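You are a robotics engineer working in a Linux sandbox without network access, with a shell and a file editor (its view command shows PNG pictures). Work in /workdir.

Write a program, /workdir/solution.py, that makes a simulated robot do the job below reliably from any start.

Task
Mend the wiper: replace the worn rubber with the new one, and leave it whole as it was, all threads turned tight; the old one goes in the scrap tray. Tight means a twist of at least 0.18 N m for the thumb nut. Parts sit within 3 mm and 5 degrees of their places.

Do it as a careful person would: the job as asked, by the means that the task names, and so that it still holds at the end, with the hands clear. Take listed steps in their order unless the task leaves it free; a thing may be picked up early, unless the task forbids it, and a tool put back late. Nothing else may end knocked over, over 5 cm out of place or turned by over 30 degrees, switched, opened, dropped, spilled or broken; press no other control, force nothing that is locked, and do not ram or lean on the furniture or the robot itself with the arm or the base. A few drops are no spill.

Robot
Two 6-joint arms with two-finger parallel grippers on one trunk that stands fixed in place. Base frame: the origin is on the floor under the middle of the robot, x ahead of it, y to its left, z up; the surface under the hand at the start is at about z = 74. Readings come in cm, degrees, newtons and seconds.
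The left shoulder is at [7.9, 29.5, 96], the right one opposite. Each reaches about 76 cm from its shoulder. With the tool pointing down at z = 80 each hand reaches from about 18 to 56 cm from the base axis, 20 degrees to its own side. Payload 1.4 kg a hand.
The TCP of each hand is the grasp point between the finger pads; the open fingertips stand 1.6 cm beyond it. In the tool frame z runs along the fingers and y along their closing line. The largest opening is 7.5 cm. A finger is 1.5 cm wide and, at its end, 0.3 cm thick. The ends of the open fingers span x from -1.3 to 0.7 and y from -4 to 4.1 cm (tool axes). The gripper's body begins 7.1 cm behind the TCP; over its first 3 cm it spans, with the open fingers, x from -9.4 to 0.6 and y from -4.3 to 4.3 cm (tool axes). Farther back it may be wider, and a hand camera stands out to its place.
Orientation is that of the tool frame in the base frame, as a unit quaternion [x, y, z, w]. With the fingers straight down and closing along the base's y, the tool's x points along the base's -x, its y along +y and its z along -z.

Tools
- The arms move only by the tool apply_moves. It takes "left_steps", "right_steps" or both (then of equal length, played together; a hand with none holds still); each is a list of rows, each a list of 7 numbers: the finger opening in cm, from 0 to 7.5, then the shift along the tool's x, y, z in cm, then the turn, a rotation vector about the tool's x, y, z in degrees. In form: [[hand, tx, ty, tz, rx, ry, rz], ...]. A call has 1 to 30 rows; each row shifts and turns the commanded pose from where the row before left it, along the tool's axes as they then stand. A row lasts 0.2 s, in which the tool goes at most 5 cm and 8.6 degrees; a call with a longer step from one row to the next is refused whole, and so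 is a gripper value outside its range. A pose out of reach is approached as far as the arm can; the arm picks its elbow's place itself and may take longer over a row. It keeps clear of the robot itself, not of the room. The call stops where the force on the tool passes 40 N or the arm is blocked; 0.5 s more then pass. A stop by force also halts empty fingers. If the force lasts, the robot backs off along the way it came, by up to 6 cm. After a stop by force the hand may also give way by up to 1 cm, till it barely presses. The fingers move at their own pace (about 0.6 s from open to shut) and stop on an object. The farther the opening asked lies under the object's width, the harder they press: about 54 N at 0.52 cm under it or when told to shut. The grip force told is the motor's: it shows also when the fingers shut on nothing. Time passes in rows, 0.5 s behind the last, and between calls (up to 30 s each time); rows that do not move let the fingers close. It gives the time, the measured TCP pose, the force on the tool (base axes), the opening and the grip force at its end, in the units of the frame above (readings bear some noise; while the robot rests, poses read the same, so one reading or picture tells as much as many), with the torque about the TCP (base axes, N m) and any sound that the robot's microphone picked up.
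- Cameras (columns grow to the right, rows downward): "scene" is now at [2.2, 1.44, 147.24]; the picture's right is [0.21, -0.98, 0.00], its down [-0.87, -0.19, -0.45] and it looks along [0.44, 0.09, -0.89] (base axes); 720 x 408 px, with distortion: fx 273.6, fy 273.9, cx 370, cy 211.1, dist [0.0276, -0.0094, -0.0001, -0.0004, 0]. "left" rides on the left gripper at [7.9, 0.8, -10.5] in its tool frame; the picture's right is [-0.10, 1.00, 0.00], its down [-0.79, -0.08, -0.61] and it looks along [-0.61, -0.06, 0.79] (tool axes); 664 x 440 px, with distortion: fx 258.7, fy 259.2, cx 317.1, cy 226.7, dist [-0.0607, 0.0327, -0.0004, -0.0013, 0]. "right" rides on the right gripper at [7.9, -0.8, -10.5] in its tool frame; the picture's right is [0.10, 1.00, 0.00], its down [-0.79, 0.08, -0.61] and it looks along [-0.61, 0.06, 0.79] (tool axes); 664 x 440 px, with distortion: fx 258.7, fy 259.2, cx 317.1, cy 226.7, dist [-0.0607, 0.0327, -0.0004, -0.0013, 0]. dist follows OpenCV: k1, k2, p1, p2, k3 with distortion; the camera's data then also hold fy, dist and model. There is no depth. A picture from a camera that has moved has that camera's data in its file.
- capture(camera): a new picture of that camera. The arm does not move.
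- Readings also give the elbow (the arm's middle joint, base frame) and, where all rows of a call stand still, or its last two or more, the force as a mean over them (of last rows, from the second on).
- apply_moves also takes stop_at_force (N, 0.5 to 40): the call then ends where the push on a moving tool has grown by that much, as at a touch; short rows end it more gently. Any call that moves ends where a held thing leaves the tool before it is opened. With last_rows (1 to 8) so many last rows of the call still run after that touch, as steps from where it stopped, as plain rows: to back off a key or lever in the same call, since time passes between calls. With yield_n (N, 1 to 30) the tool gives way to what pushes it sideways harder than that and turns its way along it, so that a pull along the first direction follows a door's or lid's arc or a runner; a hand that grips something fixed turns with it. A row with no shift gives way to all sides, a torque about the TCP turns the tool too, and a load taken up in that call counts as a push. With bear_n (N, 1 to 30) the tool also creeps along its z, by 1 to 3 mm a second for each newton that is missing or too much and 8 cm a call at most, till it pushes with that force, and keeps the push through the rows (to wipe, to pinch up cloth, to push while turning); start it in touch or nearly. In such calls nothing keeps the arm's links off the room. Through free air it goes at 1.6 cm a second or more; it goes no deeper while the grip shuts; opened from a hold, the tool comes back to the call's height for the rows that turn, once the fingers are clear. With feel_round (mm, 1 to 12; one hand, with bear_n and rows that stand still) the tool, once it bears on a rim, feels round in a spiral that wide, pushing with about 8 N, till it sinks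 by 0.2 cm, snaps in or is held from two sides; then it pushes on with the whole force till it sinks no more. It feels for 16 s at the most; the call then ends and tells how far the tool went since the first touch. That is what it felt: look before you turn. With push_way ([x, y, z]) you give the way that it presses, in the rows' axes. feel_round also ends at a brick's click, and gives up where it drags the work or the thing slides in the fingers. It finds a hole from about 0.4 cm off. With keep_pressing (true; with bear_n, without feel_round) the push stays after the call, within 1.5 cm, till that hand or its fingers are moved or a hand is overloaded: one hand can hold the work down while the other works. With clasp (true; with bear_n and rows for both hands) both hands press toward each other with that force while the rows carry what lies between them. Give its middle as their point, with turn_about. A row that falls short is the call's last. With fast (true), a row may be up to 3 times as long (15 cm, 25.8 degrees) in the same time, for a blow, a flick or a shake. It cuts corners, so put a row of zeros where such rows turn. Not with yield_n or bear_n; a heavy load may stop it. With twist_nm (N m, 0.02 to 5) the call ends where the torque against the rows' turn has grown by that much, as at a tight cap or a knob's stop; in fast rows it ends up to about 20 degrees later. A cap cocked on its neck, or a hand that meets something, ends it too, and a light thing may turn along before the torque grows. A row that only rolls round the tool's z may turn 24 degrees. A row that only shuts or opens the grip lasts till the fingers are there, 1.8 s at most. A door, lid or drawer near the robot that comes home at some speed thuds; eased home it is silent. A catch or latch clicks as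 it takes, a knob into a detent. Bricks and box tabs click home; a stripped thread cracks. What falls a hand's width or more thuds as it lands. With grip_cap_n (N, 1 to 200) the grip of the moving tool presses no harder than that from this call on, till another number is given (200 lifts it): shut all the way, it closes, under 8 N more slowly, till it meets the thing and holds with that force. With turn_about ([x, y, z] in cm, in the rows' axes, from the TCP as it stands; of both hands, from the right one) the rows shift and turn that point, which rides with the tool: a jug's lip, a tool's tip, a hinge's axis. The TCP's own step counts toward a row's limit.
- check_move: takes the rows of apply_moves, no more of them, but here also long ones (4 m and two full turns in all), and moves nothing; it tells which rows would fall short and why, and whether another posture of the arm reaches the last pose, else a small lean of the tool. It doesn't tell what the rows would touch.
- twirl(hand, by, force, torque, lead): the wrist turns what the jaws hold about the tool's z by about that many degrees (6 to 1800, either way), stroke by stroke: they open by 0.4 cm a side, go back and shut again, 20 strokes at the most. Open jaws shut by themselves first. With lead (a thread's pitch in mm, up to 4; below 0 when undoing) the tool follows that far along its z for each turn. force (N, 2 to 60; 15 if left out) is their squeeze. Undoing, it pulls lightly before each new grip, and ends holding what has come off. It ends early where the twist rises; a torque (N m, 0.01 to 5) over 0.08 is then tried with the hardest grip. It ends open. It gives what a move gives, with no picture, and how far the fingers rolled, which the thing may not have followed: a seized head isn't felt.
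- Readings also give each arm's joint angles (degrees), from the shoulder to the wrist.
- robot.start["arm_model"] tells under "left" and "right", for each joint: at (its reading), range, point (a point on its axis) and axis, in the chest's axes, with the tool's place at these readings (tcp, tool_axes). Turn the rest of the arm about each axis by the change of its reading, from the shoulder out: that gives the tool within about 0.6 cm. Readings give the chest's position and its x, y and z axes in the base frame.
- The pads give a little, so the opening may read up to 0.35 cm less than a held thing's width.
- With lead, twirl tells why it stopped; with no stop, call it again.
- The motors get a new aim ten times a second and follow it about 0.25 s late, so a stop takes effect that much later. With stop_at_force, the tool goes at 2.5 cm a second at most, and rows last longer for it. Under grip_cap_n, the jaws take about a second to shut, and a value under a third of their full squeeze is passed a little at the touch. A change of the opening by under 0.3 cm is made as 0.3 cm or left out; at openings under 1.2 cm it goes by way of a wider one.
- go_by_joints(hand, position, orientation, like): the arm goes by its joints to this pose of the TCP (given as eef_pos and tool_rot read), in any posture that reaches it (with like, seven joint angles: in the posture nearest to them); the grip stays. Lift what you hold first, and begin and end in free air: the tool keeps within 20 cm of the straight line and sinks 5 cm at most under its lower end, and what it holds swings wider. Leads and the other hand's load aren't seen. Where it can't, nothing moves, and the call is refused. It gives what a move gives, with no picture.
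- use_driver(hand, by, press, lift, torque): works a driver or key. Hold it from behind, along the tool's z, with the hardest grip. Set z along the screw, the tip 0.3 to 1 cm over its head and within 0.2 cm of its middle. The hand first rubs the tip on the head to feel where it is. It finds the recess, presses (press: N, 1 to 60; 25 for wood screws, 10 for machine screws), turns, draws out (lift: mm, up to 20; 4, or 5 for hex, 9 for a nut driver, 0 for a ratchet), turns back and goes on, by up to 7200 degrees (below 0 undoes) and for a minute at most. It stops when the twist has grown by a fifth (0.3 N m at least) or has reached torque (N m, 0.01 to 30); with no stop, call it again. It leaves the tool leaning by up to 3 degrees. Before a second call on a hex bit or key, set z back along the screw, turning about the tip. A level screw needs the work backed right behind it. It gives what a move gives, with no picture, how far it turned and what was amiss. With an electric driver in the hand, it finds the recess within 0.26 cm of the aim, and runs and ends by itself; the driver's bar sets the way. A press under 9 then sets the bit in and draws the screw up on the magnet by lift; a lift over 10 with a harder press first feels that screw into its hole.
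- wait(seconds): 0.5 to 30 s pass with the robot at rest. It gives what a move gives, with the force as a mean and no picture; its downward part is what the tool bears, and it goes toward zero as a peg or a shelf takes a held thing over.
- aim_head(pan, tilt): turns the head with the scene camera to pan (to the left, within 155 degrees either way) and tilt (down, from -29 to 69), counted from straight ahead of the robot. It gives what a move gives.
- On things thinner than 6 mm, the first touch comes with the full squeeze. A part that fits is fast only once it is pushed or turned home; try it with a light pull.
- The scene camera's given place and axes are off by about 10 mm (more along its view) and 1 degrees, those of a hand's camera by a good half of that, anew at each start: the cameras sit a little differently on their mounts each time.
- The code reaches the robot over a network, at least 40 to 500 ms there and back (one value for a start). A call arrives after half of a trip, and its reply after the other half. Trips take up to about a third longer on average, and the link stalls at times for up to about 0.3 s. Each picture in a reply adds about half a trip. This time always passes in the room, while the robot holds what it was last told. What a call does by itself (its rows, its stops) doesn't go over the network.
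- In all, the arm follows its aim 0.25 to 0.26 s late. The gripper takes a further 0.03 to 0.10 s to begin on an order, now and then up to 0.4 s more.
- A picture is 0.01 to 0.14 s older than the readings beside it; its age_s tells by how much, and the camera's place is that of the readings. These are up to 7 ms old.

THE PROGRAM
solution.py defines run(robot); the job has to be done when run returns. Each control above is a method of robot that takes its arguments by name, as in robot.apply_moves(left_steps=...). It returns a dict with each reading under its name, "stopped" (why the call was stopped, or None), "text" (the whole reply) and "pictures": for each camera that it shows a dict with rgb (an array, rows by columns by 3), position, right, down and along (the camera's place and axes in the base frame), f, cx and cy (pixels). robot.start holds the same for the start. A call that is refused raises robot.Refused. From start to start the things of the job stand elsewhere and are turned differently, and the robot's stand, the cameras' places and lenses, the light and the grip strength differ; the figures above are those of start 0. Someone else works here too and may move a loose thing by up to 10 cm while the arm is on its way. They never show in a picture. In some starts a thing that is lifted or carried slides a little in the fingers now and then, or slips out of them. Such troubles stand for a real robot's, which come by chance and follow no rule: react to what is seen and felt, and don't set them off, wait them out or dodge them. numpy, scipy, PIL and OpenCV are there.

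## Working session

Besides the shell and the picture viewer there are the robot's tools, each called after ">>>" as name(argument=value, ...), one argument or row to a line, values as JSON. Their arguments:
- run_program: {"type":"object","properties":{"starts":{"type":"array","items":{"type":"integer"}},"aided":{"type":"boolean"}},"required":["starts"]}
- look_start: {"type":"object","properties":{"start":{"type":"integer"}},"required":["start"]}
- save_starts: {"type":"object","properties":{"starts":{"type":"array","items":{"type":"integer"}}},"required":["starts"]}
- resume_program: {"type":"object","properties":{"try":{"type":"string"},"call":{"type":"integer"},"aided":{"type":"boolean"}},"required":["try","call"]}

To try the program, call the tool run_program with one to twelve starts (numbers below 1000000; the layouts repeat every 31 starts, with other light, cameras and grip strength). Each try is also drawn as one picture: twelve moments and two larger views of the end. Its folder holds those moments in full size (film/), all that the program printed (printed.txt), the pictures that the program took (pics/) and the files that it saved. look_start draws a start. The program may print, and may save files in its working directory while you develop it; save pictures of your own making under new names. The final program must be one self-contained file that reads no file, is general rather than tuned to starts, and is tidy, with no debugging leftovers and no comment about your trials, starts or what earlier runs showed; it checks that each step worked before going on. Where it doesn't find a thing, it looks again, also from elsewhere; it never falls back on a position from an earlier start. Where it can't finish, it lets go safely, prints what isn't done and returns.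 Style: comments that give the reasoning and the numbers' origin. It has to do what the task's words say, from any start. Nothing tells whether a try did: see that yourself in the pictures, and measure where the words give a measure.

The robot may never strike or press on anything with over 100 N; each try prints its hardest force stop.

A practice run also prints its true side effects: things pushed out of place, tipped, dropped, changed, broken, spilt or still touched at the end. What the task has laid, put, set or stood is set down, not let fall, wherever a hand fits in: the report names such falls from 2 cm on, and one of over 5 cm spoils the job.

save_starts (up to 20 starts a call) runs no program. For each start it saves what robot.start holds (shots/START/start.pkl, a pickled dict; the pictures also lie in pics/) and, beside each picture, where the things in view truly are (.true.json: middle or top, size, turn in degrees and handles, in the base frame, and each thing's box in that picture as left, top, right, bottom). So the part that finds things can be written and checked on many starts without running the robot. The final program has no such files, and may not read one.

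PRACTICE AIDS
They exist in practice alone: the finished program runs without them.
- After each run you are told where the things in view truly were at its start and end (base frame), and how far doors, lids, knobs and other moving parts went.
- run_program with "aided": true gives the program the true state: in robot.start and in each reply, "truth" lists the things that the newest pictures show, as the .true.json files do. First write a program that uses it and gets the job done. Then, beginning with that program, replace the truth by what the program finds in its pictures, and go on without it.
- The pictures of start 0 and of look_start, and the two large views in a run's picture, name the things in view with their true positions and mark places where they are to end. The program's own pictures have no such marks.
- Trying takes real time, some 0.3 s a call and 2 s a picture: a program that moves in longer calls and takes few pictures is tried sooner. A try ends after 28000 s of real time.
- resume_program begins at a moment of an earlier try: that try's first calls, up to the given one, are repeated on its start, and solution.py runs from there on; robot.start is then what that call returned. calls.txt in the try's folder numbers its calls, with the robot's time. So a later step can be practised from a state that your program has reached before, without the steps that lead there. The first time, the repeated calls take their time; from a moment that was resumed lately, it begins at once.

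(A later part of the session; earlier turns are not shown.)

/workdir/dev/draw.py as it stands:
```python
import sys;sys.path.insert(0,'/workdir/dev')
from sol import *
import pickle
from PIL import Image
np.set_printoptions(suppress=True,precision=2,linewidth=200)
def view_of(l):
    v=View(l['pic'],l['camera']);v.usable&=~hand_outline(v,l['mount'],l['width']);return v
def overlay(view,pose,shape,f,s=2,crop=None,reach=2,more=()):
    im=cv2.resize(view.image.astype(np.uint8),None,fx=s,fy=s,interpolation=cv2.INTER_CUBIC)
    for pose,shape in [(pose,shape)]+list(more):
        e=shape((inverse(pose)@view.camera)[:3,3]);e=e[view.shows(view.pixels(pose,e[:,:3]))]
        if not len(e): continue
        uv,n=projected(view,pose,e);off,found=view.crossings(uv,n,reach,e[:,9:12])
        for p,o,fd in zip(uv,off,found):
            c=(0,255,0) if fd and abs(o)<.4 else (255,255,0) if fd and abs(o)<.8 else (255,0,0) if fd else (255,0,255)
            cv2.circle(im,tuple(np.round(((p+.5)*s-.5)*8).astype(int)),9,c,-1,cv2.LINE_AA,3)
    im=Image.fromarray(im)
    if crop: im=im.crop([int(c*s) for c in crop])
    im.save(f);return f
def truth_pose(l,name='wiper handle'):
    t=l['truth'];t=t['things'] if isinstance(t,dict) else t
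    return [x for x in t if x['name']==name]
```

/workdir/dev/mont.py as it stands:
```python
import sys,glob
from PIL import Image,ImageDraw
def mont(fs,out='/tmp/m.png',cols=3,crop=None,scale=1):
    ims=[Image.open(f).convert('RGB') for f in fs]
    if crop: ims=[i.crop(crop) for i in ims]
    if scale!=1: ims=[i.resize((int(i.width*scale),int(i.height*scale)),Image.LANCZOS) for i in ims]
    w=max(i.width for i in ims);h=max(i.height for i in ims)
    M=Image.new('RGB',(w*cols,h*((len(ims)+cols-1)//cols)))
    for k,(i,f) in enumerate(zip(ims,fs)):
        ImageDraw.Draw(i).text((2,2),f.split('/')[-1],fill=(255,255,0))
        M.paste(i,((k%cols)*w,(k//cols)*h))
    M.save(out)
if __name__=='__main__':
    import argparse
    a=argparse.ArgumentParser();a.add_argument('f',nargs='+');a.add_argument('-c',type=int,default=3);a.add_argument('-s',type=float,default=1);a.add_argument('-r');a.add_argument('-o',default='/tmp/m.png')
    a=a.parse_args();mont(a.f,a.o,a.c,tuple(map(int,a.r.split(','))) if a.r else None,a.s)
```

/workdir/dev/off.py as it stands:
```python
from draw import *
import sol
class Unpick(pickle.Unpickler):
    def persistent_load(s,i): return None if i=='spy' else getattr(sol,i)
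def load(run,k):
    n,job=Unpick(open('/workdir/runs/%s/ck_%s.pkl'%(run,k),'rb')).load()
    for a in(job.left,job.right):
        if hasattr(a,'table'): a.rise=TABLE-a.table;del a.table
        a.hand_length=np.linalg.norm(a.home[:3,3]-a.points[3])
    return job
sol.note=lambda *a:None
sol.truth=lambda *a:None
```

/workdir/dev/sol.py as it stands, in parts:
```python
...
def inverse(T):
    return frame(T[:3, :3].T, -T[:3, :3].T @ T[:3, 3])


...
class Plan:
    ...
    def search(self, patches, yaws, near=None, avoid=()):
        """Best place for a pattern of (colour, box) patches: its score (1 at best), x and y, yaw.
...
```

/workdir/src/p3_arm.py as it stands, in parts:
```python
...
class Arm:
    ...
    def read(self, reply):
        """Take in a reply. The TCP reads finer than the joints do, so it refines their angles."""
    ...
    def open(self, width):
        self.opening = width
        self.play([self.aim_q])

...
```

```bash
cd /workdir; cat src/p5_job.py; cat dev/harness.py
```

```text
# ---------------------------------------------------------------------------------------------
# The job
# ---------------------------------------------------------------------------------------------

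STROKE = 105        # a stroke rolls from -105 to 105; the last joint ends at 118
PITCH = 0.1         # of the studs' thread
THREAD = 6 * 360 + 30   # a nut comes free six turns from its seat; the fingers slip a little
NUT_GRIP = 2.1      # TCP over a nut's foot: the fingertips then stay 0.5 cm over the bar
NUT_OPEN = 4.4
TIGHT = 0.33        # the 0.18 N m asked for, and the 0.15 that friction adds to a reading at most
ATTEMPTS = 6        # at each step

# Tolerances of a landing on the studs. The holes find them from 1 mm off.
ON_STUDS, ON_STUD = (0.04, 0.04, 0.2, 1, 0.6, 0.25), (0.03, 0.03, 0.2, 1, 1, 8)


class Job(Bench):
    def __init__(self, robot):
        super().__init__(robot)
        self.first_place = self.work_place = self.measurer = None

    def steps(self):
        def for_nuts(text, step):
            return [(text.format(self.arm_for(u).name), lambda u=u: step(u)) for u in STUDS[::-1]]

        return [("find the things", self.get_ready),
                ("look at the wiper", self.measure_wiper),
                ("bring the wiper near", self.bring_wiper),
                *for_nuts("take off the {} nut", self.take_off_nut),
                ("take off the clamp bar", self.take_off_bar),
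                ("put the worn rubber in the scrap tray", self.scrap_worn_rubber),
                ("fit the new rubber", lambda: self.fit_strip(self.right, self.new)),
                ("fit the clamp bar", lambda: self.fit_strip(self.left, self.bar)),
                *for_nuts("screw on the {} nut", self.fit_nut),
                *for_nuts("make sure that the {} nut is tight", self.check_nut),
                ("put the wiper back in its place", self.return_wiper)]

    def arm_for(self, u):
        """At the work place the wiper's x points to the robot's right."""
        return self.left if u < 0 else self.right

    # --- getting ready ---

    def get_ready(self):
        for arm in self.arms:
            self.park(arm)
            fits = [fit_mount(arm.picture(), arm.mount, arm.width)]
            for yaw in (60, -30):       # dark things behind the fingers hide their outline
                if fits[-1][1] < 0.88:
                    arm.move(down(arm.pose[:3, 3], yaw * arm.side))
                    arm.parked = False
                    fits.append(fit_mount(arm.picture(), arm.mount, arm.width))
            mount, share = max(fits, key=lambda fit: fit[1])
            if share < SEEN:
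                raise Stuck(f"the {arm.name} hand's camera does not make out its fingers")
            arm.mount = mount
            note('mount', np.array([f[1] for f in fits]))
        self.survey(self.wiper, self.tray, self.new, self.board)

    def plan_slide(self, goal):
        """An arm, a grasp on the grip and a way that slide the wiper to the goal past the others."""
        start = self.wiper.pose
        change, swing = goal[:3, 3] - start[:3, 3], wrap(yaw_of(goal) - yaw_of(start))
        ways = [[lying(start[:3, 3] + s * change + [0, bend * np.sin(np.pi * s), 0],
                       yaw_of(start) + s ** early * swing) for s in np.linspace(0, 1, 21)]
                for early, bend in itertools.product((1, 0.4, 2.5), (0, -4, 4))]
        way = min(ways, key=lambda w: np.maximum(0, 1.5 - clearance(WHOLE, w, self.others(self.wiper))).sum())
        arms = self.nearest_arms(max(start[:3, 3], goal[:3, 3], key=lambda p: p[0]))

        def suits(arm, grasp, elbow):
            poses = [pose @ grasp for pose in way[::4]]
            poses = [raised(poses[0], 6), *poses, raised(poses[-1], 6)]
            return all(arm.reaches(T, elbow) for T in poses) and \
                np.abs(np.diff([arm.posture(T)[ROLL] for T in poses])).max() < 90

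        choices = itertools.product(ELBOWS, grasps(GRIP, 1.1, 12, 6), arms)
        return self.one_of(((arm, grasp, way) for elbow, grasp, arm in choices if suits(arm, grasp, elbow)),
                           "the wiper is out of reach")

    def slide_wiper(self, goal):
        """Slide it to a pose given as the arm that measured it first sees it."""
        for _ in range(4):
            self.find(self.measurer, self.wiper)
            error = gap(self.wiper.pose, goal)
            note('slid', error)
            truth('wiper h', 'scrap t', 'spare', 'new')
            if np.linalg.norm(error[:2]) < 2 and abs(error[5]) < 10:
                return
            arm, grasp, way = self.plan_slide(goal)
            note('slide', arm.name, to_vector(grasp))
            if arm is not self.measurer:
                self.find(arm, self.wiper, LOOSE)
            self.take(arm, self.wiper, grasp, GRIP, ROUGH, 30)
            # The arms see it up to 4 cm and 6 degrees apart; with more, it has been moved.
            offset = gap(way[0], levelled(self.wiper.pose))
            if np.linalg.norm(offset[:3]) < 4.5 and abs(offset[5]) < 10:
                arm.follow([moved(pose, offset) @ inverse(arm.held) for pose in way[1:]])
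                self.wiper.pose = levelled(arm.pose @ arm.held)
            self.let_go(arm)
        raise Stuck("the wiper does not slide to its place")

    def measure_wiper(self):
        """Learn where the wiper lies, and by that the errors of the nearer arm and of the head."""
        told = self.wiper.middle
        arm = self.measurer = self.nearest_arms(told)[0]
        self.find(arm, self.wiper, LOOSE)
        poses = [self.viewpoint(arm, self.wiper.middle, 19, swing) for swing in (-45, 45, 0)]
        self.calibrate(arm, [T for T in poses if T is not None])
        self.first_place = self.wiper.pose
        # The hand sees better than the head, unless the wiper has been moved since.
        error = (self.wiper.middle - told) * [1, 1, 0]
        note('head error', error)
        if np.linalg.norm(error) < 4:
            self.head_error = error
            self.table_edge += error[0]
            for thing in self.others(self.wiper):
                thing.pose = shift(*error) @ thing.pose

    def bring_wiper(self):
        """Slide the wiper to where both hands can work on it with the fingers straight down,
        and roll right round without meeting the robot's body."""
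        self.work_place = self.free_place(self.wiper, (32, 0), -90, 2.0, lambda pose: pose[0, 3] >= 31)
        self.slide_wiper(self.work_place)

    def find_wiper(self, arm, spread=FAIR):
        """Look at the wiper, and bring it back if it has left the work place."""
        self.find(arm, self.wiper, spread)
        error = gap(self.wiper.pose, self.work_place)
        if np.linalg.norm(error[:2]) > 4 or abs(error[5]) > 15:
            self.bring_wiper()
            self.find(arm, self.wiper, spread)

    def learn_work_place(self, arm, u):
        """Calibrate the arm in the postures that it will work in."""
        self.find_wiper(arm, LOOSE)
        poses = []
        for x, z, roll, pitch in ((u, 12, 0, 10), (u, 7, -100, 0), (u, 7, -35, 0), (u, 7, 35, 0),
                                  (u, 7, 100, 0), (0, 8, 50, -12), (0, 8, -50, -12), (0, 7, -40, 0)):
            p = apply(levelled(self.wiper.pose), (x, 0, z))
            poses.append(down(p, arm.yaw_at_roll(p, roll, pitch), pitch))
        self.calibrate(arm, poses)

    # --- turning nuts ---

    def stroke_ends(self, arm, u):
        p = apply(self.wiper.pose, (u, 0, 5))
        return sorted(arm.yaw_at_roll(p, roll) for roll in (-STROKE, STROKE))

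    def grip_nut(self, arm, u, end, force):
        """Take the nut on its stud, at the first (0) or second (1) end of a stroke.
        Returns the tool's pose as it ought to be."""
        def on_nut():
            height = BAR[1, 2] + self.wiper.nuts[u] + NUT_GRIP
            return down(apply(self.wiper.pose, (u, 0, height)), self.stroke_ends(arm, u)[end])

        arm.open(NUT_OPEN)
        if not arm.anchored or np.linalg.norm(gap(arm.pose, on_nut())[:3]) > 1:
            self.travel(self.use(arm), raised(on_nut(), 3))
            self.track_wiper(arm)
        arm.follow(arm.way(arm.q, on_nut(), 0.5, 15))
        self.track_wiper(arm)
        goal = on_nut()
        if np.linalg.norm(gap(arm.pose, goal)[:3]) > 1:
            raise Stuck("the wiper has shifted under the hand")
        arm.settle(goal, (0.12, 0.12, 0.15, 1.2, 1.2, 5))
        arm.grip(force)
        if abs(arm.width - 2.4) > 0.3:
            self.let_go(arm)
            nut, seat = self.nuts[u], self.wiper.pose @ shift(u, 0, BAR[1, 2] + self.wiper.nuts[u])
            if Fit(arm.look(), nut.shape, seat, FAIR).share < SEEN:     # it is off its stud
                del self.wiper.nuts[u]
                nut.pose, nut.fallen = seat, True
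            raise Stuck(f"the {arm.name} hand has missed its nut")
        return goal

    def turn_nut(self, arm, u, start, angle, press, rest=True):
        """From the tool's pose `start` turn the held nut (above 0 undoes), rising or sinking
        with its thread. Returns the pose that the tool ought to have then."""
        axis, n = self.wiper.pose @ shift(u), int(np.ceil(abs(angle) / 11))
        poses = [axis @ turn(z=a) @ shift(z=PITCH * a / 360) @ inverse(axis) @ start
                 for a in angle * np.arange(1, n + 1) / n]
        arm.follow(poses, press, rest)
        self.wiper.nuts[u] = PITCH / 360 * np.clip(self.wiper.nuts[u] * 360 / PITCH + angle, 0, THREAD)
        return poses[-1]

    def remove_nut(self, arm, u):
        """Unscrew the nut to the end of its thread and lift it off. It is turned on only if it
        does not come, for a free nut may jam on the stud and swing the whole wiper round."""
        for _ in range(30):
            # Breaking it loose takes a firm grip, and a push that holds the wiper on the table.
            undone = self.wiper.nuts[u] * 360 / PITCH
            start = self.grip_nut(arm, u, 0, 25 if undone else FULL_GRIP)
            angle = min(np.ptp(self.stroke_ends(arm, u)), max(THREAD - undone, 30))
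            self.turn_nut(arm, u, start, angle, 2 if undone else 12)
            if undone + angle > THREAD - 10 and self.lift_nut(arm, u):
                return
        raise Stuck(f"the {arm.name} nut does not come free")

    def lift_nut(self, arm, u):
        """Try to lift the nut clear of the stud. A free one gains 0.5 to 1.1 cm on the wiper, one
        that still holds 0.1 cm at the most; that one is set down again."""
        before, tool, height = self.wiper.pose, arm.pose, self.wiper.nuts.pop(u)
        arm.held = inverse(tool) @ before @ shift(u, 0, BAR[1, 2] + height)
        self.sight(arm, self.wiper, LOOSE, self.lift(arm, self.nuts[u], 1.2))
        note('lifted', (self.wiper.pose - before)[2] @ [u, 0, 0, 1], arm.pose[2, 3] - tool[2, 3])
        truth('wiper h', 'thumb')
        if (arm.pose - tool)[2, 3] - (self.wiper.pose - before)[2] @ [u, 0, 0, 1] > 0.3:
            self.wiper.pose = self.wiper.laid(self.wiper.pose)
            return True
        arm.glide(tool)
        self.wiper.pose, self.wiper.nuts[u], arm.load = before, height, None
        return False

    def tighten(self, arm, u, most, stride):
        """Turn the nut by `most` degrees at the most. Returns whether it got tight.

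        It goes by `stride` degrees till it is seated. Then its twist grows by 0.015 N m a degree,
        so it goes by 4. Sticking joints may fake one high reading, but not two running. Pressing
        with 12 N keeps the wiper from turning along.
        """
        while most > 0:
            pose, left = self.grip_nut(arm, u, 1, FULL_GRIP), np.ptp(self.stroke_ends(arm, u))
            twists = [TIGHT, 0]
            while left > 4 and min(twists[-2:]) < TIGHT:
                step = min(left, 4 if max(twists[-2:]) > TIGHT / 2 else stride)
                pose = self.turn_nut(arm, u, pose, -step, 12, rest=False)
                left, most = left - step, most - step
                twists.append(arm.twist)
            note('twists', np.array(twists[2:]), 'most %.0f w %.2f' % (most, arm.width))
            arm.relax()
            if min(twists[-2:]) >= TIGHT:
                self.wiper.nuts[u] = 0.0
                self.let_go(arm)
                return True
        return False

    # --- taking it apart ---

    def keep_aside(self, arm, thing):
        """Lay the part down if it is held, and see to it that it lies flat and clear of the wiper."""
        for _ in range(3):
            if arm.load:
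                self.lay_aside(arm)
            self.find(arm, thing)
            truth('wiper h', thing.name[:4])
            if not thing.fallen and clearance(thing.box, [thing.pose], [self.wiper])[0] > 1.5:
                return
            self.pick_up(arm, thing)
        raise Stuck(f"the {thing.name} does not stay where it is put")

    def take_off_nut(self, u):
        arm = self.arm_for(u)
        if u in self.wiper.nuts:
            self.learn_work_place(arm, u)
            self.remove_nut(arm, u)
        self.keep_aside(arm, self.nuts[u])

    def take_off_strip(self, arm, thing, grasp):
        self.wiper.pose = self.wiper.laid(self.wiper.pose)
        self.take(arm, self.wiper, grasp, thing.box, EXACT, spread=CLOSE)
        self.wiper.remove(thing)
        self.lift(arm, thing, STUD_TOP + 0.7 - thing.box[0, 2])

    def take_off_bar(self):
        arm = self.left
        if self.wiper.bar:
            self.find_wiper(arm)
            self.take_off_strip(arm, self.bar, raised(self.bar.fitting_grasp(arm), 0.2))
        self.keep_aside(arm, self.bar)

    def tray_places(self):
        floor = self.tray.laid(self.tray.pose) @ shift(0, -RUBBER.mean(0)[1], TRAY_FLOOR - RUBBER[0, 2])
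        return floor, self.worn.reversed(floor)

    def in_tray(self, arm):
        """Whether the worn rubber is seen to lie on the tray's floor, which ends 0.4 cm inside its rim."""
        self.find(arm, self.worn)
        if not self.sight(arm, self.tray):
            self.find(arm, self.tray)
        corners = apply(inverse(self.tray.pose) @ self.worn.pose, self.worn.corners)
        note('in tray', np.abs(corners).max(0))
        truth('wiper h', 'worn', 'scrap')
        return (np.abs(corners) < TRAY[1] + 0.2).all()

    def scrap_worn_rubber(self):
        arm = self.left
        if self.wiper.rubber is self.worn:
            self.find(arm, self.tray)
            self.find_wiper(arm)
            choices = grasps(RUBBER, RUBBER[0, 2] + 0.2, 0, 4)
            self.take_off_strip(arm, self.worn, self.choose_grasp(arm, self.wiper.pose, choices, self.tray_places()))
        elif self.in_tray(arm):
            return
        else:
            self.pick_up_for(arm, self.worn, self.tray_places())
        self.carry(arm, raised(self.reachable(arm, self.tray_places()), CARRY - TRAY_FLOOR))
        if not self.sight(arm, self.tray, view=self.check_load(arm)):
            raise Stuck("the scrap tray is no longer where it was")
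        self.put(arm, self.tray_places())
        if not self.in_tray(arm):
            self.worn.fallen = True
            raise Stuck("the worn rubber does not lie in the tray")

    # --- putting it together ---

    def look_past(self, arm, beside, top):
        """Hold the load at the pose `beside` in the wiper's frame, from where the camera sees
        both it and the studs. Errors of the arm and of the camera then cancel."""
        for _ in range(3):
            before = raised(self.wiper.laid(self.wiper.pose), top)
            self.carry(arm, before @ beside)
            arm.relax()
            self.track_wiper(arm, self.check_load(arm), top)
            if np.linalg.norm(gap(before, self.wiper.pose)[:2]) < 0.7:
                return
        raise Stuck("the wiper does not keep still")

    def seek_studs(self, arm, on_top, beside, within):
        """Land the load on the studs' tips (the pose `on_top` in the wiper's frame) until it sinks.

        A first landing well off the holes feels how high the tips are. The others spiral out
        from the aim, a little over 1 mm apart. Returns the pose at which it sank.
        """
        def land(offset, top, within):
            goal = raised(self.wiper.laid(self.wiper.pose), top) @ shift(*offset) @ on_top
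            if np.linalg.norm(gap(arm.pose @ arm.held, goal)[:2]) > 0.7:
                arm.glide(raised(goal, HOVER + 0.3) @ inverse(arm.held))
            n = SPY.n   #DEV
            rest = arm.land(arm.held, goal, within)
            note('peck', np.array(offset), '%.2f' % rest, SPY.n - n, to_vector(inverse(goal) @ arm.pose @ arm.held))
            if np.linalg.norm(gap(arm.pose @ arm.held, goal)[:2]) > 0.6:    # it would sink beside the stud
                arm.anchored = False
                raise Stuck(f"the {arm.name} arm does not follow its aim")
            return goal, rest

        self.look_past(arm, beside, 0.0)
        top = land((0.7, 0), 0.0, 2.5 * np.array(within))[1]
        for k in range(20):
            if k % 4 == 0:
                self.look_past(arm, beside, top)
            angle = np.radians(137.5 * k)
            goal, rest = land(0.065 * np.sqrt(k) * np.array([np.cos(angle), np.sin(angle)]), top, within)
            if rest < -0.24:
                return goal
            arm.nod(HOVER - rest)
        raise Stuck(f"the {arm.load.name} does not go on the studs")

    def fit_strip(self, arm, thing):
        if thing.fallen:
            self.keep_aside(arm, thing)
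        self.find_wiper(arm)
        self.pick_up(arm, thing)
        rise = STUD_TOP - thing.box[0, 2]
        beside = shift(-3 * arm.side, -thing.box[1, 1] - 3, rise + 1.1)
        seat = raised(self.seek_studs(arm, shift(z=rise), beside, ON_STUDS), -rise)
        arm.load = None         # the studs have it now
        self.wiper.add(thing)
        arm.glide(raised(seat, -0.3) @ inverse(arm.held), 0.25, rest=False)
        note('seated', gap(seat, arm.pose @ arm.held))
        self.let_go(arm)
        if not self.sight(arm, self.wiper) or abs(self.wiper.pose[2, 3] - TABLE) > 0.6:
            self.wiper.remove(thing)
            self.wiper.pose, thing.pose, thing.fallen = seat, seat, True
            raise Stuck(f"the {thing.name} has not gone down on the studs")
        truth('wiper h', thing.name[:4])

    def start_nut(self, arm, u):
        """Set the nut on its stud and give it the first stroke, which takes up the thread."""
        self.pick_up(arm, self.nuts[u])
        first, last = self.stroke_ends(arm, u)
        on_top = shift(u, 0, STUD_TOP) @ turn(z=last - yaw_of(self.wiper.pose))
        goal = self.seek_studs(arm, on_top, on_top @ shift(1.5, 0, 1.1), ON_STUD)
        self.wiper.nuts[u] = PITCH * THREAD / 360
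        start = raised(goal, BAR[1, 2] + self.wiper.nuts[u] - STUD_TOP) @ inverse(arm.held)
        arm.load = arm.held = None
        self.turn_nut(arm, u, start, first - last, 3)

    def fit_nut(self, u):
        arm = self.arm_for(u)
        if self.nuts[u].fallen:
            self.keep_aside(arm, self.nuts[u])
        self.find_wiper(arm)
        if u not in self.wiper.nuts:
            self.start_nut(arm, u)
        while self.wiper.nuts[u] > PITCH:       # whole strokes, up to the last turn
            self.turn_nut(arm, u, self.grip_nut(arm, u, 1, 25), -np.ptp(self.stroke_ends(arm, u)), 4)
        note('left %.0f' % (self.wiper.nuts[u] * 3600))
        if not self.tighten(arm, u, 3 * 360, 16):
            self.remove_nut(arm, u)
            raise Stuck(f"the {arm.name} nut has not taken up the thread")
        truth('wiper h', 'thumb')

    def check_nut(self, u):
        """Tightening one nut may have eased the other."""
        arm = self.arm_for(u)
        if u not in self.wiper.nuts:
            self.fit_nut(u)
        self.find_wiper(arm)
        if not self.tighten(arm, u, 360, 4):
            raise Stuck(f"the {arm.name} nut does not get tight")

    def return_wiper(self):
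        self.slide_wiper(self.first_place)

    def do(self, step):
        """Attempt a step till it works. Each step starts from what is known of the things, so a
        new attempt goes on where the last one broke off. Returns what went wrong, if it never did."""
        trouble = None
        for self.mishaps in range(ATTEMPTS):
            try:
                if trouble:
                    self.free_hands()
                step()
                return None
            except (Stuck, self.robot.Refused) as error:
                trouble = error
                note('TROUBLE', repr(error), where(error))
        return trouble

    def withdraw(self):
        self.free_hands()
        for arm in self.arms:
            self.park(arm)


def run(robot):
    job = Job(robot)
    steps = job.steps()
    for k, (text, step) in enumerate(steps):
        trouble = job.do(step)
        if trouble:
            print(f"Stopped, because {trouble}. Not done:", "; ".join(text for text, _ in steps[k:]))
            break
    else:
        print("The wiper is mended, and the worn rubber lies in the scrap tray.")
    job.do(job.withdraw)
import pickle,copy,traceback,os
np.set_printoptions(suppress=True,precision=2,linewidth=200)
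NOTES=open('notes.txt','w');NOTES.close()
def say(*a,**k):
    with open('notes.txt','a') as f: print(*a,**k,file=f)
class Spy:
    def __init__(s,r,n=0): s.r=r;s.start=r.start;s.n=n;s.Refused=r.Refused;s.last=r.start;s.truth=None;s.t=0
    def __getattr__(s,k):
        if k.startswith('__'): raise AttributeError(k)
        f=getattr(s.r,k)
        def g(**a):
            try: r=f(**a)
            except s.Refused as e: say('   > refused',k,str(e)[:200]);s.n+=0;raise
            s.n+=1;s.last=r;s.t=r.get('time_s',s.t)
            if r.get('truth'): s.truth=r['truth']['things'] if isinstance(r['truth'],dict) else r['truth']
            t=[l for l in r['text'].split('\n') if not l.startswith(('left_','right_','chest','head','time','left joints','right joints','stops so far'))]
            if k not in('capture','check_move') and any(t): say('   >',s.n,k,' / '.join(t)[:200])
            return r
        return g
SPY=None;LOG=[]
def note(*a): say('%d|%.0f'%(SPY.n,SPY.t),*a)
def where(e): return ' < '.join('%s:%d'%(f.name,f.lineno) for f in traceback.extract_tb(e.__traceback__)[:0:-1])
def truth(*names):
    say('   T',*['%s %s y%.0f t%s'%(x['name'][:5],x['centre'],x['yaw'],x['tilt']) for x in SPY.truth or [] if x['name'].startswith(names) and 'centre' in x],sep='; ')
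_look=Arm.look
def look(arm):
    v=_look(arm);LOG.append(dict(n=SPY.n,stage=SPY.stage,arm=arm.name,q=arm.q.copy(),offsets=arm.offsets.copy(),mount=arm.mount.copy(),width=arm.width,pic=SPY.last['pictures'][arm.name],camera=v.camera,truth=SPY.last.get('truth')));return v
Arm.look=look
_sight=Bench.sight
def sight(job,arm,thing,spread=FAIR,view=None):
    view=view or arm.look();d=dict(thing=thing.name,pose=thing.pose.copy(),spread=spread,fallen=thing.fallen,hidden=arm.load and (arm.pose@arm.held,arm.load.box))
    if thing is job.wiper: d.update(rubber=thing.rubber and thing.rubber.colour,bar=thing.bar,nuts=dict(thing.nuts))
    f=_sight(job,arm,thing,spread,view);d['fit']=f and (f.pose,f.share);LOG[-1].setdefault('sights',[]).append(d);return f
Bench.sight=sight
class Pick(pickle.Pickler):
    def persistent_id(s,o):
        if isinstance(o,Spy): return 'spy'
        if isinstance(o,type) and o.__module__==Arm.__module__: return o.__name__
class Unpick(pickle.Unpickler):
    def persistent_load(s,i): return SPY if i=='spy' else globals()[i]
def devrun(robot,first=None,last=None,ckpt=None,after=None,before=None):
    global SPY
    SPY=Spy(robot);SPY.stage=''
    if ckpt: SPY.n,job=Unpick(open('/workdir/runs/%s/ck_%s.pkl'%(ckpt,first),'rb')).load()
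    else: job=Job(SPY)
    for a in(job.left,job.right):
        if hasattr(a,'table'): a.rise=TABLE-a.table;del a.table
        a.hand_length=np.linalg.norm(a.home[:3,3]-a.points[3])
        if not hasattr(a,'load'): a.load=None
    job.mishaps=0
    job.arms=job.left,job.right
    on=first is None
    if before: exec(before,dict(globals(),job=job,robot=SPY))
    try:
        for i,(text,f) in enumerate(job.steps()):
            on=on or i==first
            if not on: continue
            if last is not None and i>last: break
            SPY.stage=i;Pick(open('ck_%d.pkl'%i,'wb')).dump((SPY.n,job));note('==',i,text);t=job.do(f)
            if t: print('GAVE UP',i,t);note('GAVE UP');job.do(job.withdraw);break
        else: i+=1
        Pick(open('ck_%s.pkl'%('end' if t else i),'wb')).dump((SPY.n,job));note('== end',i);SPY.stage='x'
        if last is None: job.do(job.withdraw)
        if after: exec(open('/workdir/dev/'+after).read(),dict(globals(),job=job,robot=SPY))
    except Exception as e:
        print('FAILED',SPY.stage,repr(e));note('FAILED',repr(e),' < '.join('%s:%d'%(f.name,f.lineno) for f in traceback.extract_tb(e.__traceback__)[:0:-1]))
    pickle.dump(LOG,open('log.pkl','wb'))
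```

```bash
cd /workdir; ls runs | tail -15; sed -n '/== 6/,$p' runs/062_start6/notes.txt | head -40; cat dev/lifts.py; cat dev/pics.py
```

```text
061_start19
062_start10
062_start13
062_start18
062_start19
062_start21
062_start24
062_start26
062_start27
062_start28
062_start29
062_start30
062_start6
x13
x6
304|484 == 6 put the worn rubber in the scrap tray
306|487 sight scrap tray [ 1.89  0.28 -0.44  0.11 -0.38 -0.25] 0.91 100
308|489 sight wiper [ 0.01 -0.22 -0.18  0.06 -0.17  0.09] 0.89 90
310|492 sight wiper [-0.01  0.12  0.03 -0.2  -0.01  0.24] 0.97 99
312|494 sight wiper [-0.07  0.01 -0.03 -0.02  0.01 -0.15] 0.89 92
319|507 took wiper 4.55 [ 0.07 -0.02 -0.11 -0.03 -0.05 -0.04]
321|510 load worn rubber [ 0.48 -0.17 -0.36  0.85 -1.39  0.21] 0.54 52
325|517 load worn rubber [ 0.48 -0.1  -0.71  1.27  1.02  0.63] 0.57 57
325|517 sight scrap tray [  12.19    7.19   -0.05    0.44    0.28 -149.82] 0.05 1
325|517 TROUBLE Stuck('the scrap tray is no longer where it was') scrap_worn_rubber:1797
329|524 load worn rubber [-0.29  0.2   0.78 -2.24 -7.07  0.03] 0.85 70
330|526 put worn rubber [-0.14  0.33  0.47  0.91  0.65  0.33]
337|535 sight worn rubber [-0.16  0.2  -0.17  0.1  -0.18  0.41] 0.96 102
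338|535 sight scrap tray [ 5.91 -4.26  0.06 -0.35  0.19 92.82] 0.40 6
340|539 sight scrap tray [  2.87   3.33   0.24   0.13   1.11 -11.52] 0.69 64
340|539 in tray [27.66 19.38  0.67]
   T; wiper [47.5, 25.7, 77.6] y-80 t10; worn  [38.9, 27.6, 74.4] y-89 t0; scrap [61.4, 17.2, 75.1] y-96 t0
340|539 stage [   0.8    -0.95    2.29 -173.87    0.     46.59]
342|543 sight worn rubber [-0.02  0.13  0.12  0.16  0.26 -0.12] 0.93 78
344|545 sight worn rubber [ 0.02  0.01 -0.03 -0.04  0.03  0.2 ] 0.94 81
348|550 sight worn rubber [-0.04 -0.04 -0.14 -0.04 -0.03 -0.03] 0.90 79
348|550 touch [ 0.31  0.01 -0.14  0.26 -1.2   0.05]
349|552 took worn rubber 4.18 [-0.25  0.01  0.12 -0.23  1.07 -0.03]
351|554 load worn rubber [-0.03 -0.26  0.02  0.16 -0.08 -0.17] 0.85 68
355|560 load worn rubber [-0.03 -0.01 -0.02 -0.24  0.2   0.07] 0.82 66
355|560 sight scrap tray [-0.01 -0.14  0.15 -0.27 -0.65 -0.07] 0.62 18
359|564 load worn rubber [ 0.03 -0.    0.01 -0.26 -0.4   0.04] 0.85 68
360|567 put worn rubber [ 0.77  0.14  3.53  0.17 -1.79  0.24]
365|572 sight worn rubber [ 2.43 -1.3   0.18  0.13 -0.17  9.77] 0.37 39
367|576 sight worn rubber [  6.7    4.72   0.03   0.04  -0.09 153.  ] 0.36 38
369|580 sight worn rubber [   1.66   -2.04    0.26   -0.1    -0.01 -152.35] 0.47 50
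372|585 survey worn rubber 0.65 [67.5  18.25] -12
375|589 sight worn rubber [-0.22 -2.53 -0.62  0.07  0.93 19.11] 0.30 32
377|592 sight worn rubber [  1.03   3.3   -0.27   0.08   0.29 -13.34] 0.36 38
379|597 sight worn rubber [-2.18 -4.92 -0.18  0.    0.03 32.94] 0.44 47
379|597 TROUBLE Stuck('the left hand cannot find the worn rubber') find:1219 < in_tray:1776 < scrap_worn_rubber:1799
382|601 sight worn rubber [ 0.65 -1.44 -0.94  0.31  2.02 10.41] 0.25 26
384|603 sight worn rubber [ 0.28  1.49 -0.19 -0.05  0.64 -3.98] 0.37 39
386|608 sight worn rubber [-2.03 -4.96 -0.19 -0.02  0.05 32.85] 0.44 47
389|613 survey worn rubber 0.65 [67.5  18.25] -12
from off import *
import glob,re
for r in sorted(glob.glob('/workdir/runs/055_*')+glob.glob('/workdir/runs/06[2-9]*')):
    try: L=pickle.load(open(r+'/log.pkl','rb'))
    except Exception: continue
    N=open(r+'/notes.txt').read();row=[]
    for st,name in((5,'clamp bar'),(6,'worn rubber')):
        m=re.search(r'== %d .*?(\d+)\|\d+ took wiper.*?(\d+)\|\d+ load'%st,N,re.S)
        if not m: continue
        a=[l for l in L if l['n']<int(m[1])][-1];b=[l for l in L if l['n']==int(m[2])][0]
        g=lambda l,n:np.array(truth_pose(l,n)[0]['centre'])
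        T=lambda l:l['camera']@inverse(l['mount'])
        try: row.append('%s arm %s true %s wiper %s pitch %.0f'%(name[:4],gap(T(a),T(b))[:3]+[0,0,2],g(b,name)-g(a,name),g(b,'wiper handle')-g(a,'wiper handle'),np.degrees(np.arcsin(T(b)[2,0]))))
        except Exception as e: row.append('?')
    print(r[-10:],*row,sep=' | ')
# pics.py run n1,n2 scale cols [crop]
from off import *
from mont import mont
run=sys.argv[1];L=pickle.load(open('/workdir/runs/%s/log.pkl'%run,'rb'));fs=[]
for n in map(int,sys.argv[2].split(',')):
    l=[l for l in L if l['n']==n][0];im=Image.fromarray(l['pic']['rgb'])
    if len(sys.argv)>5: im=im.crop(eval(sys.argv[5]))
    s=float(sys.argv[3]);f='/tmp/p%d.png'%n;im.resize((int(im.width*s),int(im.height*s)),Image.BICUBIC).save(f);fs.append(f)
    t=l['truth'];t=t['things'] if isinstance(t,dict) else t
    print(n,*['%s %s y%.0f t%s;'%(x['name'][:5],x['centre'],x['yaw'],x['tilt']) for x in t or [] if x['name'].startswith(('wiper','thumb','clamp','new','worn'))])
mont(fs,cols=int(sys.argv[4]))
```

```bash
cd /workdir/dev; python3 lifts.py; python3 pics.py 062_start6 312,321,325 0.9 3
```

```text
55_start13 | clam arm [-0.23  0.37  1.61] true [-0.1  0.1  2. ] wiper [0. 0. 0.] pitch 0 | worn arm [-0.21  0.17  2.69] true [-0.1  0.1  3. ] wiper [-0.1  0.1  0. ] pitch 1
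55_start14 | clam arm [-0.06 -0.08  2.04] true [-0.1  0.1  2.1] wiper [0.  0.1 0. ] pitch 0 | worn arm [-0.09  0.14  3.38] true [-0.2  0.3  3.4] wiper [-0.2  0.1  0. ] pitch -9
55_start15 | clam arm [-0.13  0.25  1.95] true [-0.1  0.1  2.1] wiper [0. 0. 0.] pitch 0 | worn arm [-0.24  0.05  2.95] true [-0.2  0.2  3.1] wiper [-0.1  0.   0. ] pitch -10
55_start16 | clam arm [-0.18  0.24  1.67] true [0.  0.1 2. ] wiper [0. 0. 0.] pitch 0 | worn arm [-0.31  0.24  2.88] true [-0.3  0.2  3.1] wiper [-0.1  0.2  0. ] pitch -10
55_start17 | clam arm [-0.21  0.27  1.87] true [-0.1  0.1  2.1] wiper [0. 0. 0.] pitch 0 | worn arm [-0.32  0.17  3.1 ] true [-0.3  0.2  3.4] wiper [-0.2  0.   0. ] pitch -10
55_start19 | clam arm [-0.13  0.28  2.13] true [-0.2  0.2  2.2] wiper [0. 0. 0.] pitch 0 | worn arm [0.02 0.12 2.99] true [-0.1  0.2  3.2] wiper [-0.1  0.1  0. ] pitch -0
55_start20 | clam arm [-0.08  0.26  1.75] true [-0.1  0.1  2. ] wiper [0. 0. 0.] pitch 0 | worn arm [-0.14  0.19  2.91] true [-0.2  0.3  3.1] wiper [-0.1  0.1  0. ] pitch -9
55_start22 | clam arm [-0.16  0.44  1.8 ] true [-0.1  0.1  2. ] wiper [-0.1  0.   0. ] pitch 0 | worn arm [0.01 0.18 2.91] true [-0.2  0.1  3.1] wiper [0. 0. 0.] pitch 0
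55_start23 | clam arm [-0.31  0.18  1.71] true [-0.2  0.1  2. ] wiper [-0.1  0.   0. ] pitch 0 | worn arm [-0.19  0.13  2.77] true [-0.2  0.2  3. ] wiper [-0.1  0.2  0. ] pitch -10
55_start24 | clam arm [-0.09  0.22  1.99] true [-0.1  0.1  2.1] wiper [0. 0. 0.] pitch 0 | worn arm [0.01 0.16 2.79] true [-0.1  0.   3.1] wiper [-0.1  0.   0. ] pitch 0
55_start25 | clam arm [-0.19  0.18  1.7 ] true [0.  0.1 2. ] wiper [0. 0. 0.] pitch 0 | worn arm [-0.18 -0.13  3.45] true [-0.3  0.3  3.3] wiper [-0.1  0.2  0. ] pitch -29
055_start6
62_start10
62_start13 | clam arm [-0.13  0.13  2.  ] true [-0.1  0.1  1.8] wiper [0. 0. 0.] pitch -0 | worn arm [-0.1   0.43  2.67] true [-0.1  0.1  3. ] wiper [0. 0. 0.] pitch 0
62_start18 | clam arm [-0.02  0.36  2.15] true [-0.2  0.2  2.3] wiper [0. 0. 0.] pitch 0 | worn arm [-0.07 -0.23  3.26] true [-0.1  0.3  3.3] wiper [-0.1  0.2  0. ] pitch -30
62_start19 | clam arm [-0.01  0.21  2.13] true [-0.1  0.1  2.1] wiper [0.  0.1 0. ] pitch 0 | worn arm [ 0.02 -0.01  2.91] true [0.  0.2 3.1] wiper [0. 0. 0.] pitch 0
62_start21 | clam arm [-0.12  0.22  2.11] true [-0.1  0.1  2.1] wiper [0. 0. 0.] pitch 0 | worn arm [-0.33  0.21  2.98] true [-0.2  0.2  3.2] wiper [-0.1  0.   0. ] pitch 1
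62_start24 | clam arm [-0.1   0.27  1.81] true [-0.1  0.1  2.1] wiper [0. 0. 0.] pitch 0 | worn arm [-0.12  0.24  2.82] true [-0.1  0.2  3. ] wiper [-0.1  0.   0. ] pitch -0
62_start26 | clam arm [-0.08  0.19  1.99] true [0.  0.  2.1] wiper [0. 0. 0.] pitch -0 | worn arm [-0.12  0.13  2.92] true [-0.1  0.1  2.9] wiper [0.  0.1 0. ] pitch 0
62_start27 | clam arm [-0.03  0.31  1.78] true [-0.1  0.1  2. ] wiper [0. 0. 0.] pitch 1 | worn arm [-0.36  0.13  3.13] true [-0.3  0.3  3.2] wiper [-0.1  0.1  0. ] pitch -9
62_start28 | clam arm [-0.36  0.44  2.06] true [-0.1  0.1  2. ] wiper [0. 0. 0.] pitch 0 | worn arm [-0.17  0.31  2.83] true [-0.2  0.1  3.1] wiper [-0.2  0.   0. ] pitch 1
62_start29 | clam arm [-0.12  0.25  1.62] true [-0.1  0.1  2. ] wiper [0. 0. 0.] pitch 0 | worn arm [-0.31  0.22  3.09] true [-0.4  0.3  3.1] wiper [-0.3  0.2  0. ] pitch -29
62_start30 | clam arm [-0.24  0.38  2.24] true [-0.1  0.2  2.3] wiper [0. 0. 0.] pitch 0
062_start6 | clam arm [-0.15  0.25  1.83] true [-0.1  0.1  2. ] wiper [0. 0. 0.] pitch 1 | worn arm [-1.37  1.32  1.92] true [-1.6  1.4  2. ] wiper [-1.6  1.4  1.8] pitch -17
312 wiper [36.1, 0.5, 75.8] y-90 t0; new r [47.4, -31.6, 75.0] y-6 t0; clamp [33.0, 27.1, 74.5] y-90 t0; thumb [28.1, 16.9, 74.7] y-98 t0; thumb [29.0, -16.3, 74.7] y-126 t0; worn  [32.2, 0.6, 75.0] y-90 t0;
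321 wiper [34.5, 1.9, 77.6] y-90 t5; new r [47.4, -31.6, 75.0] y-6 t0; clamp [33.0, 27.1, 74.5] y-90 t0; thumb [28.1, 16.9, 74.7] y-98 t0; thumb [29.0, -16.3, 74.7] y-126 t0; worn  [30.6, 2.0, 77.0] y-90 t4;
325 wiper [57.7, 17.3, 78.9] y6 t3; new r [47.4, -31.6, 75.0] y-6 t0; clamp [33.0, 27.1, 74.5] y-90 t0; thumb [28.1, 16.9, 74.7] y-98 t0; thumb [29.0, -16.3, 74.7] y-126 t0; worn  [58.0, 13.5, 78.3] y6 t3; wiper [83.5, -7.5, 87.3] y-90 t0;
```

View /tmp/m.png

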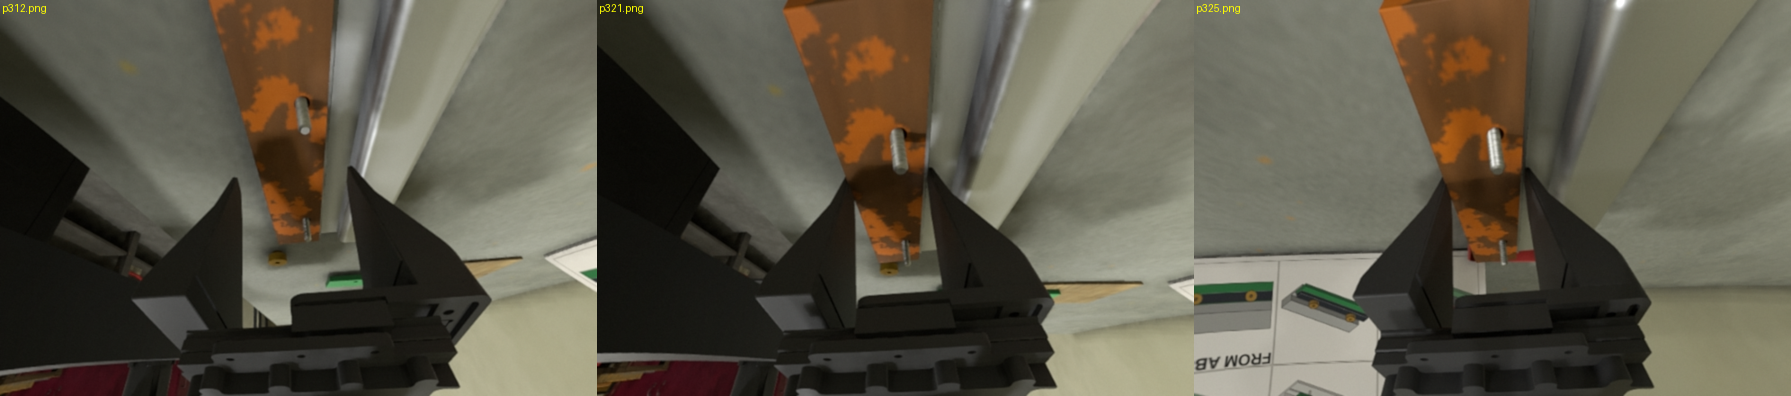

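```bash
cd /workdir; for r in runs/055_* runs/062_*; do echo $r $(sed -n '/== 6/,/== 7/p' $r/notes.txt | grep -m1 'took wiper' ) $(sed -n '/== 6/,/== 7/p' $r/notes.txt | grep -m1 'load worn' ); done; sed -n '312,322p' runs/062_start6/calls.txt | cut -c1-400
```

```text
runs/055_start13 346|626 took wiper 4.59 [ 0.14 0.01 -0.02 0.14 -0.13 0.31] 348|629 load worn rubber [ 0. 0.15 -0.02 0.16 -0.43 0.28] 0.97 57
runs/055_start14 258|461 took wiper 4.21 [0.01 0.05 0.1 0.04 0.34 0.19] 260|464 load worn rubber [-0.12 0.03 0.1 0.82 0.06 0.2 ] 0.84 79
runs/055_start15 256|461 took wiper 4.58 [ 0.11 -0.02 -0.04 -0.01 -0.1 -0.23] 258|464 load worn rubber [-0. 0.11 -0.15 -0.27 -0.23 0.43] 0.74 57
runs/055_start16 257|510 took wiper 4.19 [ 0.08 -0.03 0.09 0.08 0.04 0.13] 259|514 load worn rubber [ 0.01 0.07 -0.01 -0.53 0.14 -0.02] 0.81 63
runs/055_start17 261|451 took wiper 4.23 [-0.06 -0.04 0.18 0.02 0.1 -0.36] 263|454 load worn rubber [ 0.13 -0.07 0.13 -0.61 -0.19 0.55] 0.87 69
runs/055_start19 269|480 took wiper 4.21 [ 0.12 -0.1 0.08 -0.54 0.24 0.22] 271|483 load worn rubber [ 0. 0.12 0.02 0.02 -0.03 0.13] 0.91 53
runs/055_start20 294|559 took wiper 4.19 [ 0.11 0.07 0.03 0.04 -0.01 0.23] 296|562 load worn rubber [-0.02 0.12 0.02 0.23 0.03 0.11] 0.85 66
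runs/055_start22 256|441 took wiper 4.21 [ 0.02 -0.07 0.04 -0.15 0.33 0.1 ] 258|444 load worn rubber [ 0.04 0.03 -0. 0.24 -0.27 0.27] 0.92 56
runs/055_start23 275|544 took wiper 4.2 [ 0.12 0.03 0.07 0.02 -0.24 0.25] 277|548 load worn rubber [-0.07 0.13 0.02 -0.12 -0.09 0.06] 0.95 78
runs/055_start24 256|497 took wiper 4.61 [ 0.12 -0.01 -0.02 0.14 -0.09 -0.04] 258|501 load worn rubber [ 0.11 0.13 -0.04 0.03 -0.2 -0.13] 0.87 54
runs/055_start25 255|568 took wiper 4.59 [ 0.13 -0.06 0.07 0.47 -0.35 -0.12] 257|571 load worn rubber [-0.08 0.12 -0.04 -1.21 0.32 0.19] 0.72 70
runs/055_start6
runs/062_start10
runs/062_start13 302|507 took wiper 4.22 [ 0.12 0.11 0.02 -0.2 0.14 0.43] 304|510 load worn rubber [-0.03 0.13 -0.04 0.25 -0.18 0.34] 0.98 60
runs/062_start18 260|523 took wiper 4.58 [ 0.1 -0.01 0.05 0.11 -0.41 -0.17] 262|527 load worn rubber [ 0.08 0.09 0.02 -0.9 0.01 0.08] 0.88 71
runs/062_start19 269|481 took wiper 4.21 [ 0.11 0.03 0.1 -0.04 0.25 0.47] 271|484 load worn rubber [-0.08 0.11 0.03 -0.04 -0.15 0.09] 1.00 66
runs/062_start21 337|621 took wiper 4.6 [ 0.05 -0.07 -0.07 0.43 -0.63 -0. ] 339|624 load worn rubber [ 0.08 0.08 -0.04 0.28 -0.1 0.15] 0.92 58
runs/062_start24 272|513 took wiper 4.22 [ 0.09 0.02 0.07 -0.34 0.15 0.15] 274|516 load worn rubber [ 0. 0.1 -0.03 0.1 -0.08 0.13] 0.91 67
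runs/062_start26 578|931 took wiper 4.22 [ 0.07 0.05 0.09 -0.12 0.3 0.09] 580|934 load worn rubber [-0.19 0.06 -0.18 0.05 4.59 -0.01] 0.93 67
runs/062_start27 265|468 took wiper 4.19 [ 0.01 -0.06 0.09 0.35 0.07 0.19] 267|472 load worn rubber [-0.04 -0. 0. -0.41 0.03 0.16] 0.96 77
runs/062_start28 260|437 took wiper 4.59 [ 0.04 0.15 -0.1 0.19 0.01 0.07] 262|440 load worn rubber [ 0.06 0.05 -0.06 0.31 0.15 0.02] 0.88 53
runs/062_start29 275|494 took wiper 4.58 [-0.01 0.05 -0.04 0.63 0.12 -0.22] 277|497 load worn rubber [-0.03 -0.03 -0.07 -0.87 -0.03 0.06] 0.95 76
runs/062_start30
runs/062_start6 319|507 took wiper 4.55 [ 0.07 -0.02 -0.11 -0.03 -0.05 -0.04] 321|510 load worn rubber [ 0.48 -0.17 -0.36 0.85 -1.39 0.21] 0.54 52
312 493.8 s capture
313 496.0 s apply_moves
314 497.1 s apply_moves
315 498.3 s apply_moves
316 499.5 s apply_moves
317 500.7 s apply_moves
318 501.9 s apply_moves
319 507.4 s apply_moves
320 510.4 s apply_moves
321 510.5 s capture
322 512.2 s apply_moves
```

```bash
cd /workdir/dev; cat > /tmp/w.py <<'E'
import sys; sys.path.insert(0,'/workdir/dev')
from off import *
import glob,re
for r in sorted(glob.glob('/workdir/runs/055_*')+glob.glob('/workdir/runs/06[2-9]*')):
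    try: L=pickle.load(open(r+'/log.pkl','rb'))
    except Exception: continue
    N=open(r+'/notes.txt').read()
    m=re.search(r'== 6 .*?(\d+)\|\d+ took wiper (\S+) (\[.*?\]).*?(\d+)\|\d+ load',N,re.S)
    if not m: continue
    bs=[l for l in L if l['n']>=int(m[4])][:3];a=[l for l in L if l['n']<int(m[1])][-1]
    T=lambda l:l['camera']@inverse(l['mount'])
    print(r[-10:],m[2],[l['width'] for l in bs],'pitch before %.0f after %.0f'%tuple(np.degrees(np.arcsin(T(l)[2,0])) for l in (a,bs[0])),m[3])
E
python3 /tmp/w.py; python3 pics.py 062_start6 312 3 1 "(220,0,480,280)"
```

```text
55_start13 4.59 [4.22, 4.22, 4.22] pitch before -0 after 1 [ 0.14  0.01 -0.02  0.14 -0.13  0.31]
55_start14 4.21 [4.21, 4.21, 4.21] pitch before -10 after -9 [0.01 0.05 0.1  0.04 0.34 0.19]
55_start15 4.58 [4.22, 4.22, 4.22] pitch before -10 after -10 [ 0.11 -0.02 -0.04 -0.01 -0.1  -0.23]
55_start16 4.19 [4.19, 4.19, 4.19] pitch before -10 after -10 [ 0.08 -0.03  0.09  0.08  0.04  0.13]
55_start17 4.23 [4.23, 4.23, 4.23] pitch before -10 after -10 [-0.06 -0.04  0.18  0.02  0.1  -0.36]
55_start19 4.21 [4.21, 4.21, 4.21] pitch before -0 after -0 [ 0.12 -0.1   0.08 -0.54  0.24  0.22]
55_start20 4.19 [4.19, 4.19, 4.19] pitch before -10 after -9 [ 0.11  0.07  0.03  0.04 -0.01  0.23]
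55_start22 4.21 [4.21, 4.21, 4.21] pitch before -0 after 0 [ 0.02 -0.07  0.04 -0.15  0.33  0.1 ]
55_start23 4.2 [4.2, 4.2, 4.2] pitch before -10 after -10 [ 0.12  0.03  0.07  0.02 -0.24  0.25]
55_start24 4.61 [4.22, 4.19, 4.19] pitch before -0 after 0 [ 0.12 -0.01 -0.02  0.14 -0.09 -0.04]
55_start25 4.59 [4.22, 4.22, 4.22] pitch before -30 after -29 [ 0.13 -0.06  0.07  0.47 -0.35 -0.12]
62_start13 4.22 [4.22, 4.22, 4.22] pitch before -0 after 0 [ 0.12  0.11  0.02 -0.2   0.14  0.43]
62_start18 4.58 [4.21, 4.21, 4.21] pitch before -30 after -30 [ 0.1  -0.01  0.05  0.11 -0.41 -0.17]
62_start19 4.21 [4.21, 4.21, 4.21] pitch before -0 after 0 [ 0.11  0.03  0.1  -0.04  0.25  0.47]
62_start21 4.6 [4.21, 4.21, 4.21] pitch before -0 after 1 [ 0.05 -0.07 -0.07  0.43 -0.63 -0.  ]
62_start24 4.22 [4.22, 4.19, 4.19] pitch before -0 after -0 [ 0.09  0.02  0.07 -0.34  0.15  0.15]
62_start26 4.22 [4.22, 4.22, 4.22] pitch before -0 after 0 [ 0.07  0.05  0.09 -0.12  0.3   0.09]
62_start27 4.19 [4.19, 4.19, 4.19] pitch before -10 after -9 [ 0.01 -0.06  0.09  0.35  0.07  0.19]
62_start28 4.59 [4.23, 4.23, 4.23] pitch before -0 after 1 [ 0.04  0.15 -0.1   0.19  0.01  0.07]
62_start29 4.58 [4.2, 4.2, 4.2] pitch before -30 after -29 [-0.01  0.05 -0.04  0.63  0.12 -0.22]
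062_start6 4.55 [4.55, 4.55, 4.22] pitch before -20 after -17 [ 0.07 -0.02 -0.11 -0.03 -0.05 -0.04]
312 wiper [36.1, 0.5, 75.8] y-90 t0; new r [47.4, -31.6, 75.0] y-6 t0; clamp [33.0, 27.1, 74.5] y-90 t0; thumb [28.1, 16.9, 74.7] y-98 t0; thumb [29.0, -16.3, 74.7] y-126 t0; worn  [32.2, 0.6, 75.0] y-90 t0;
```

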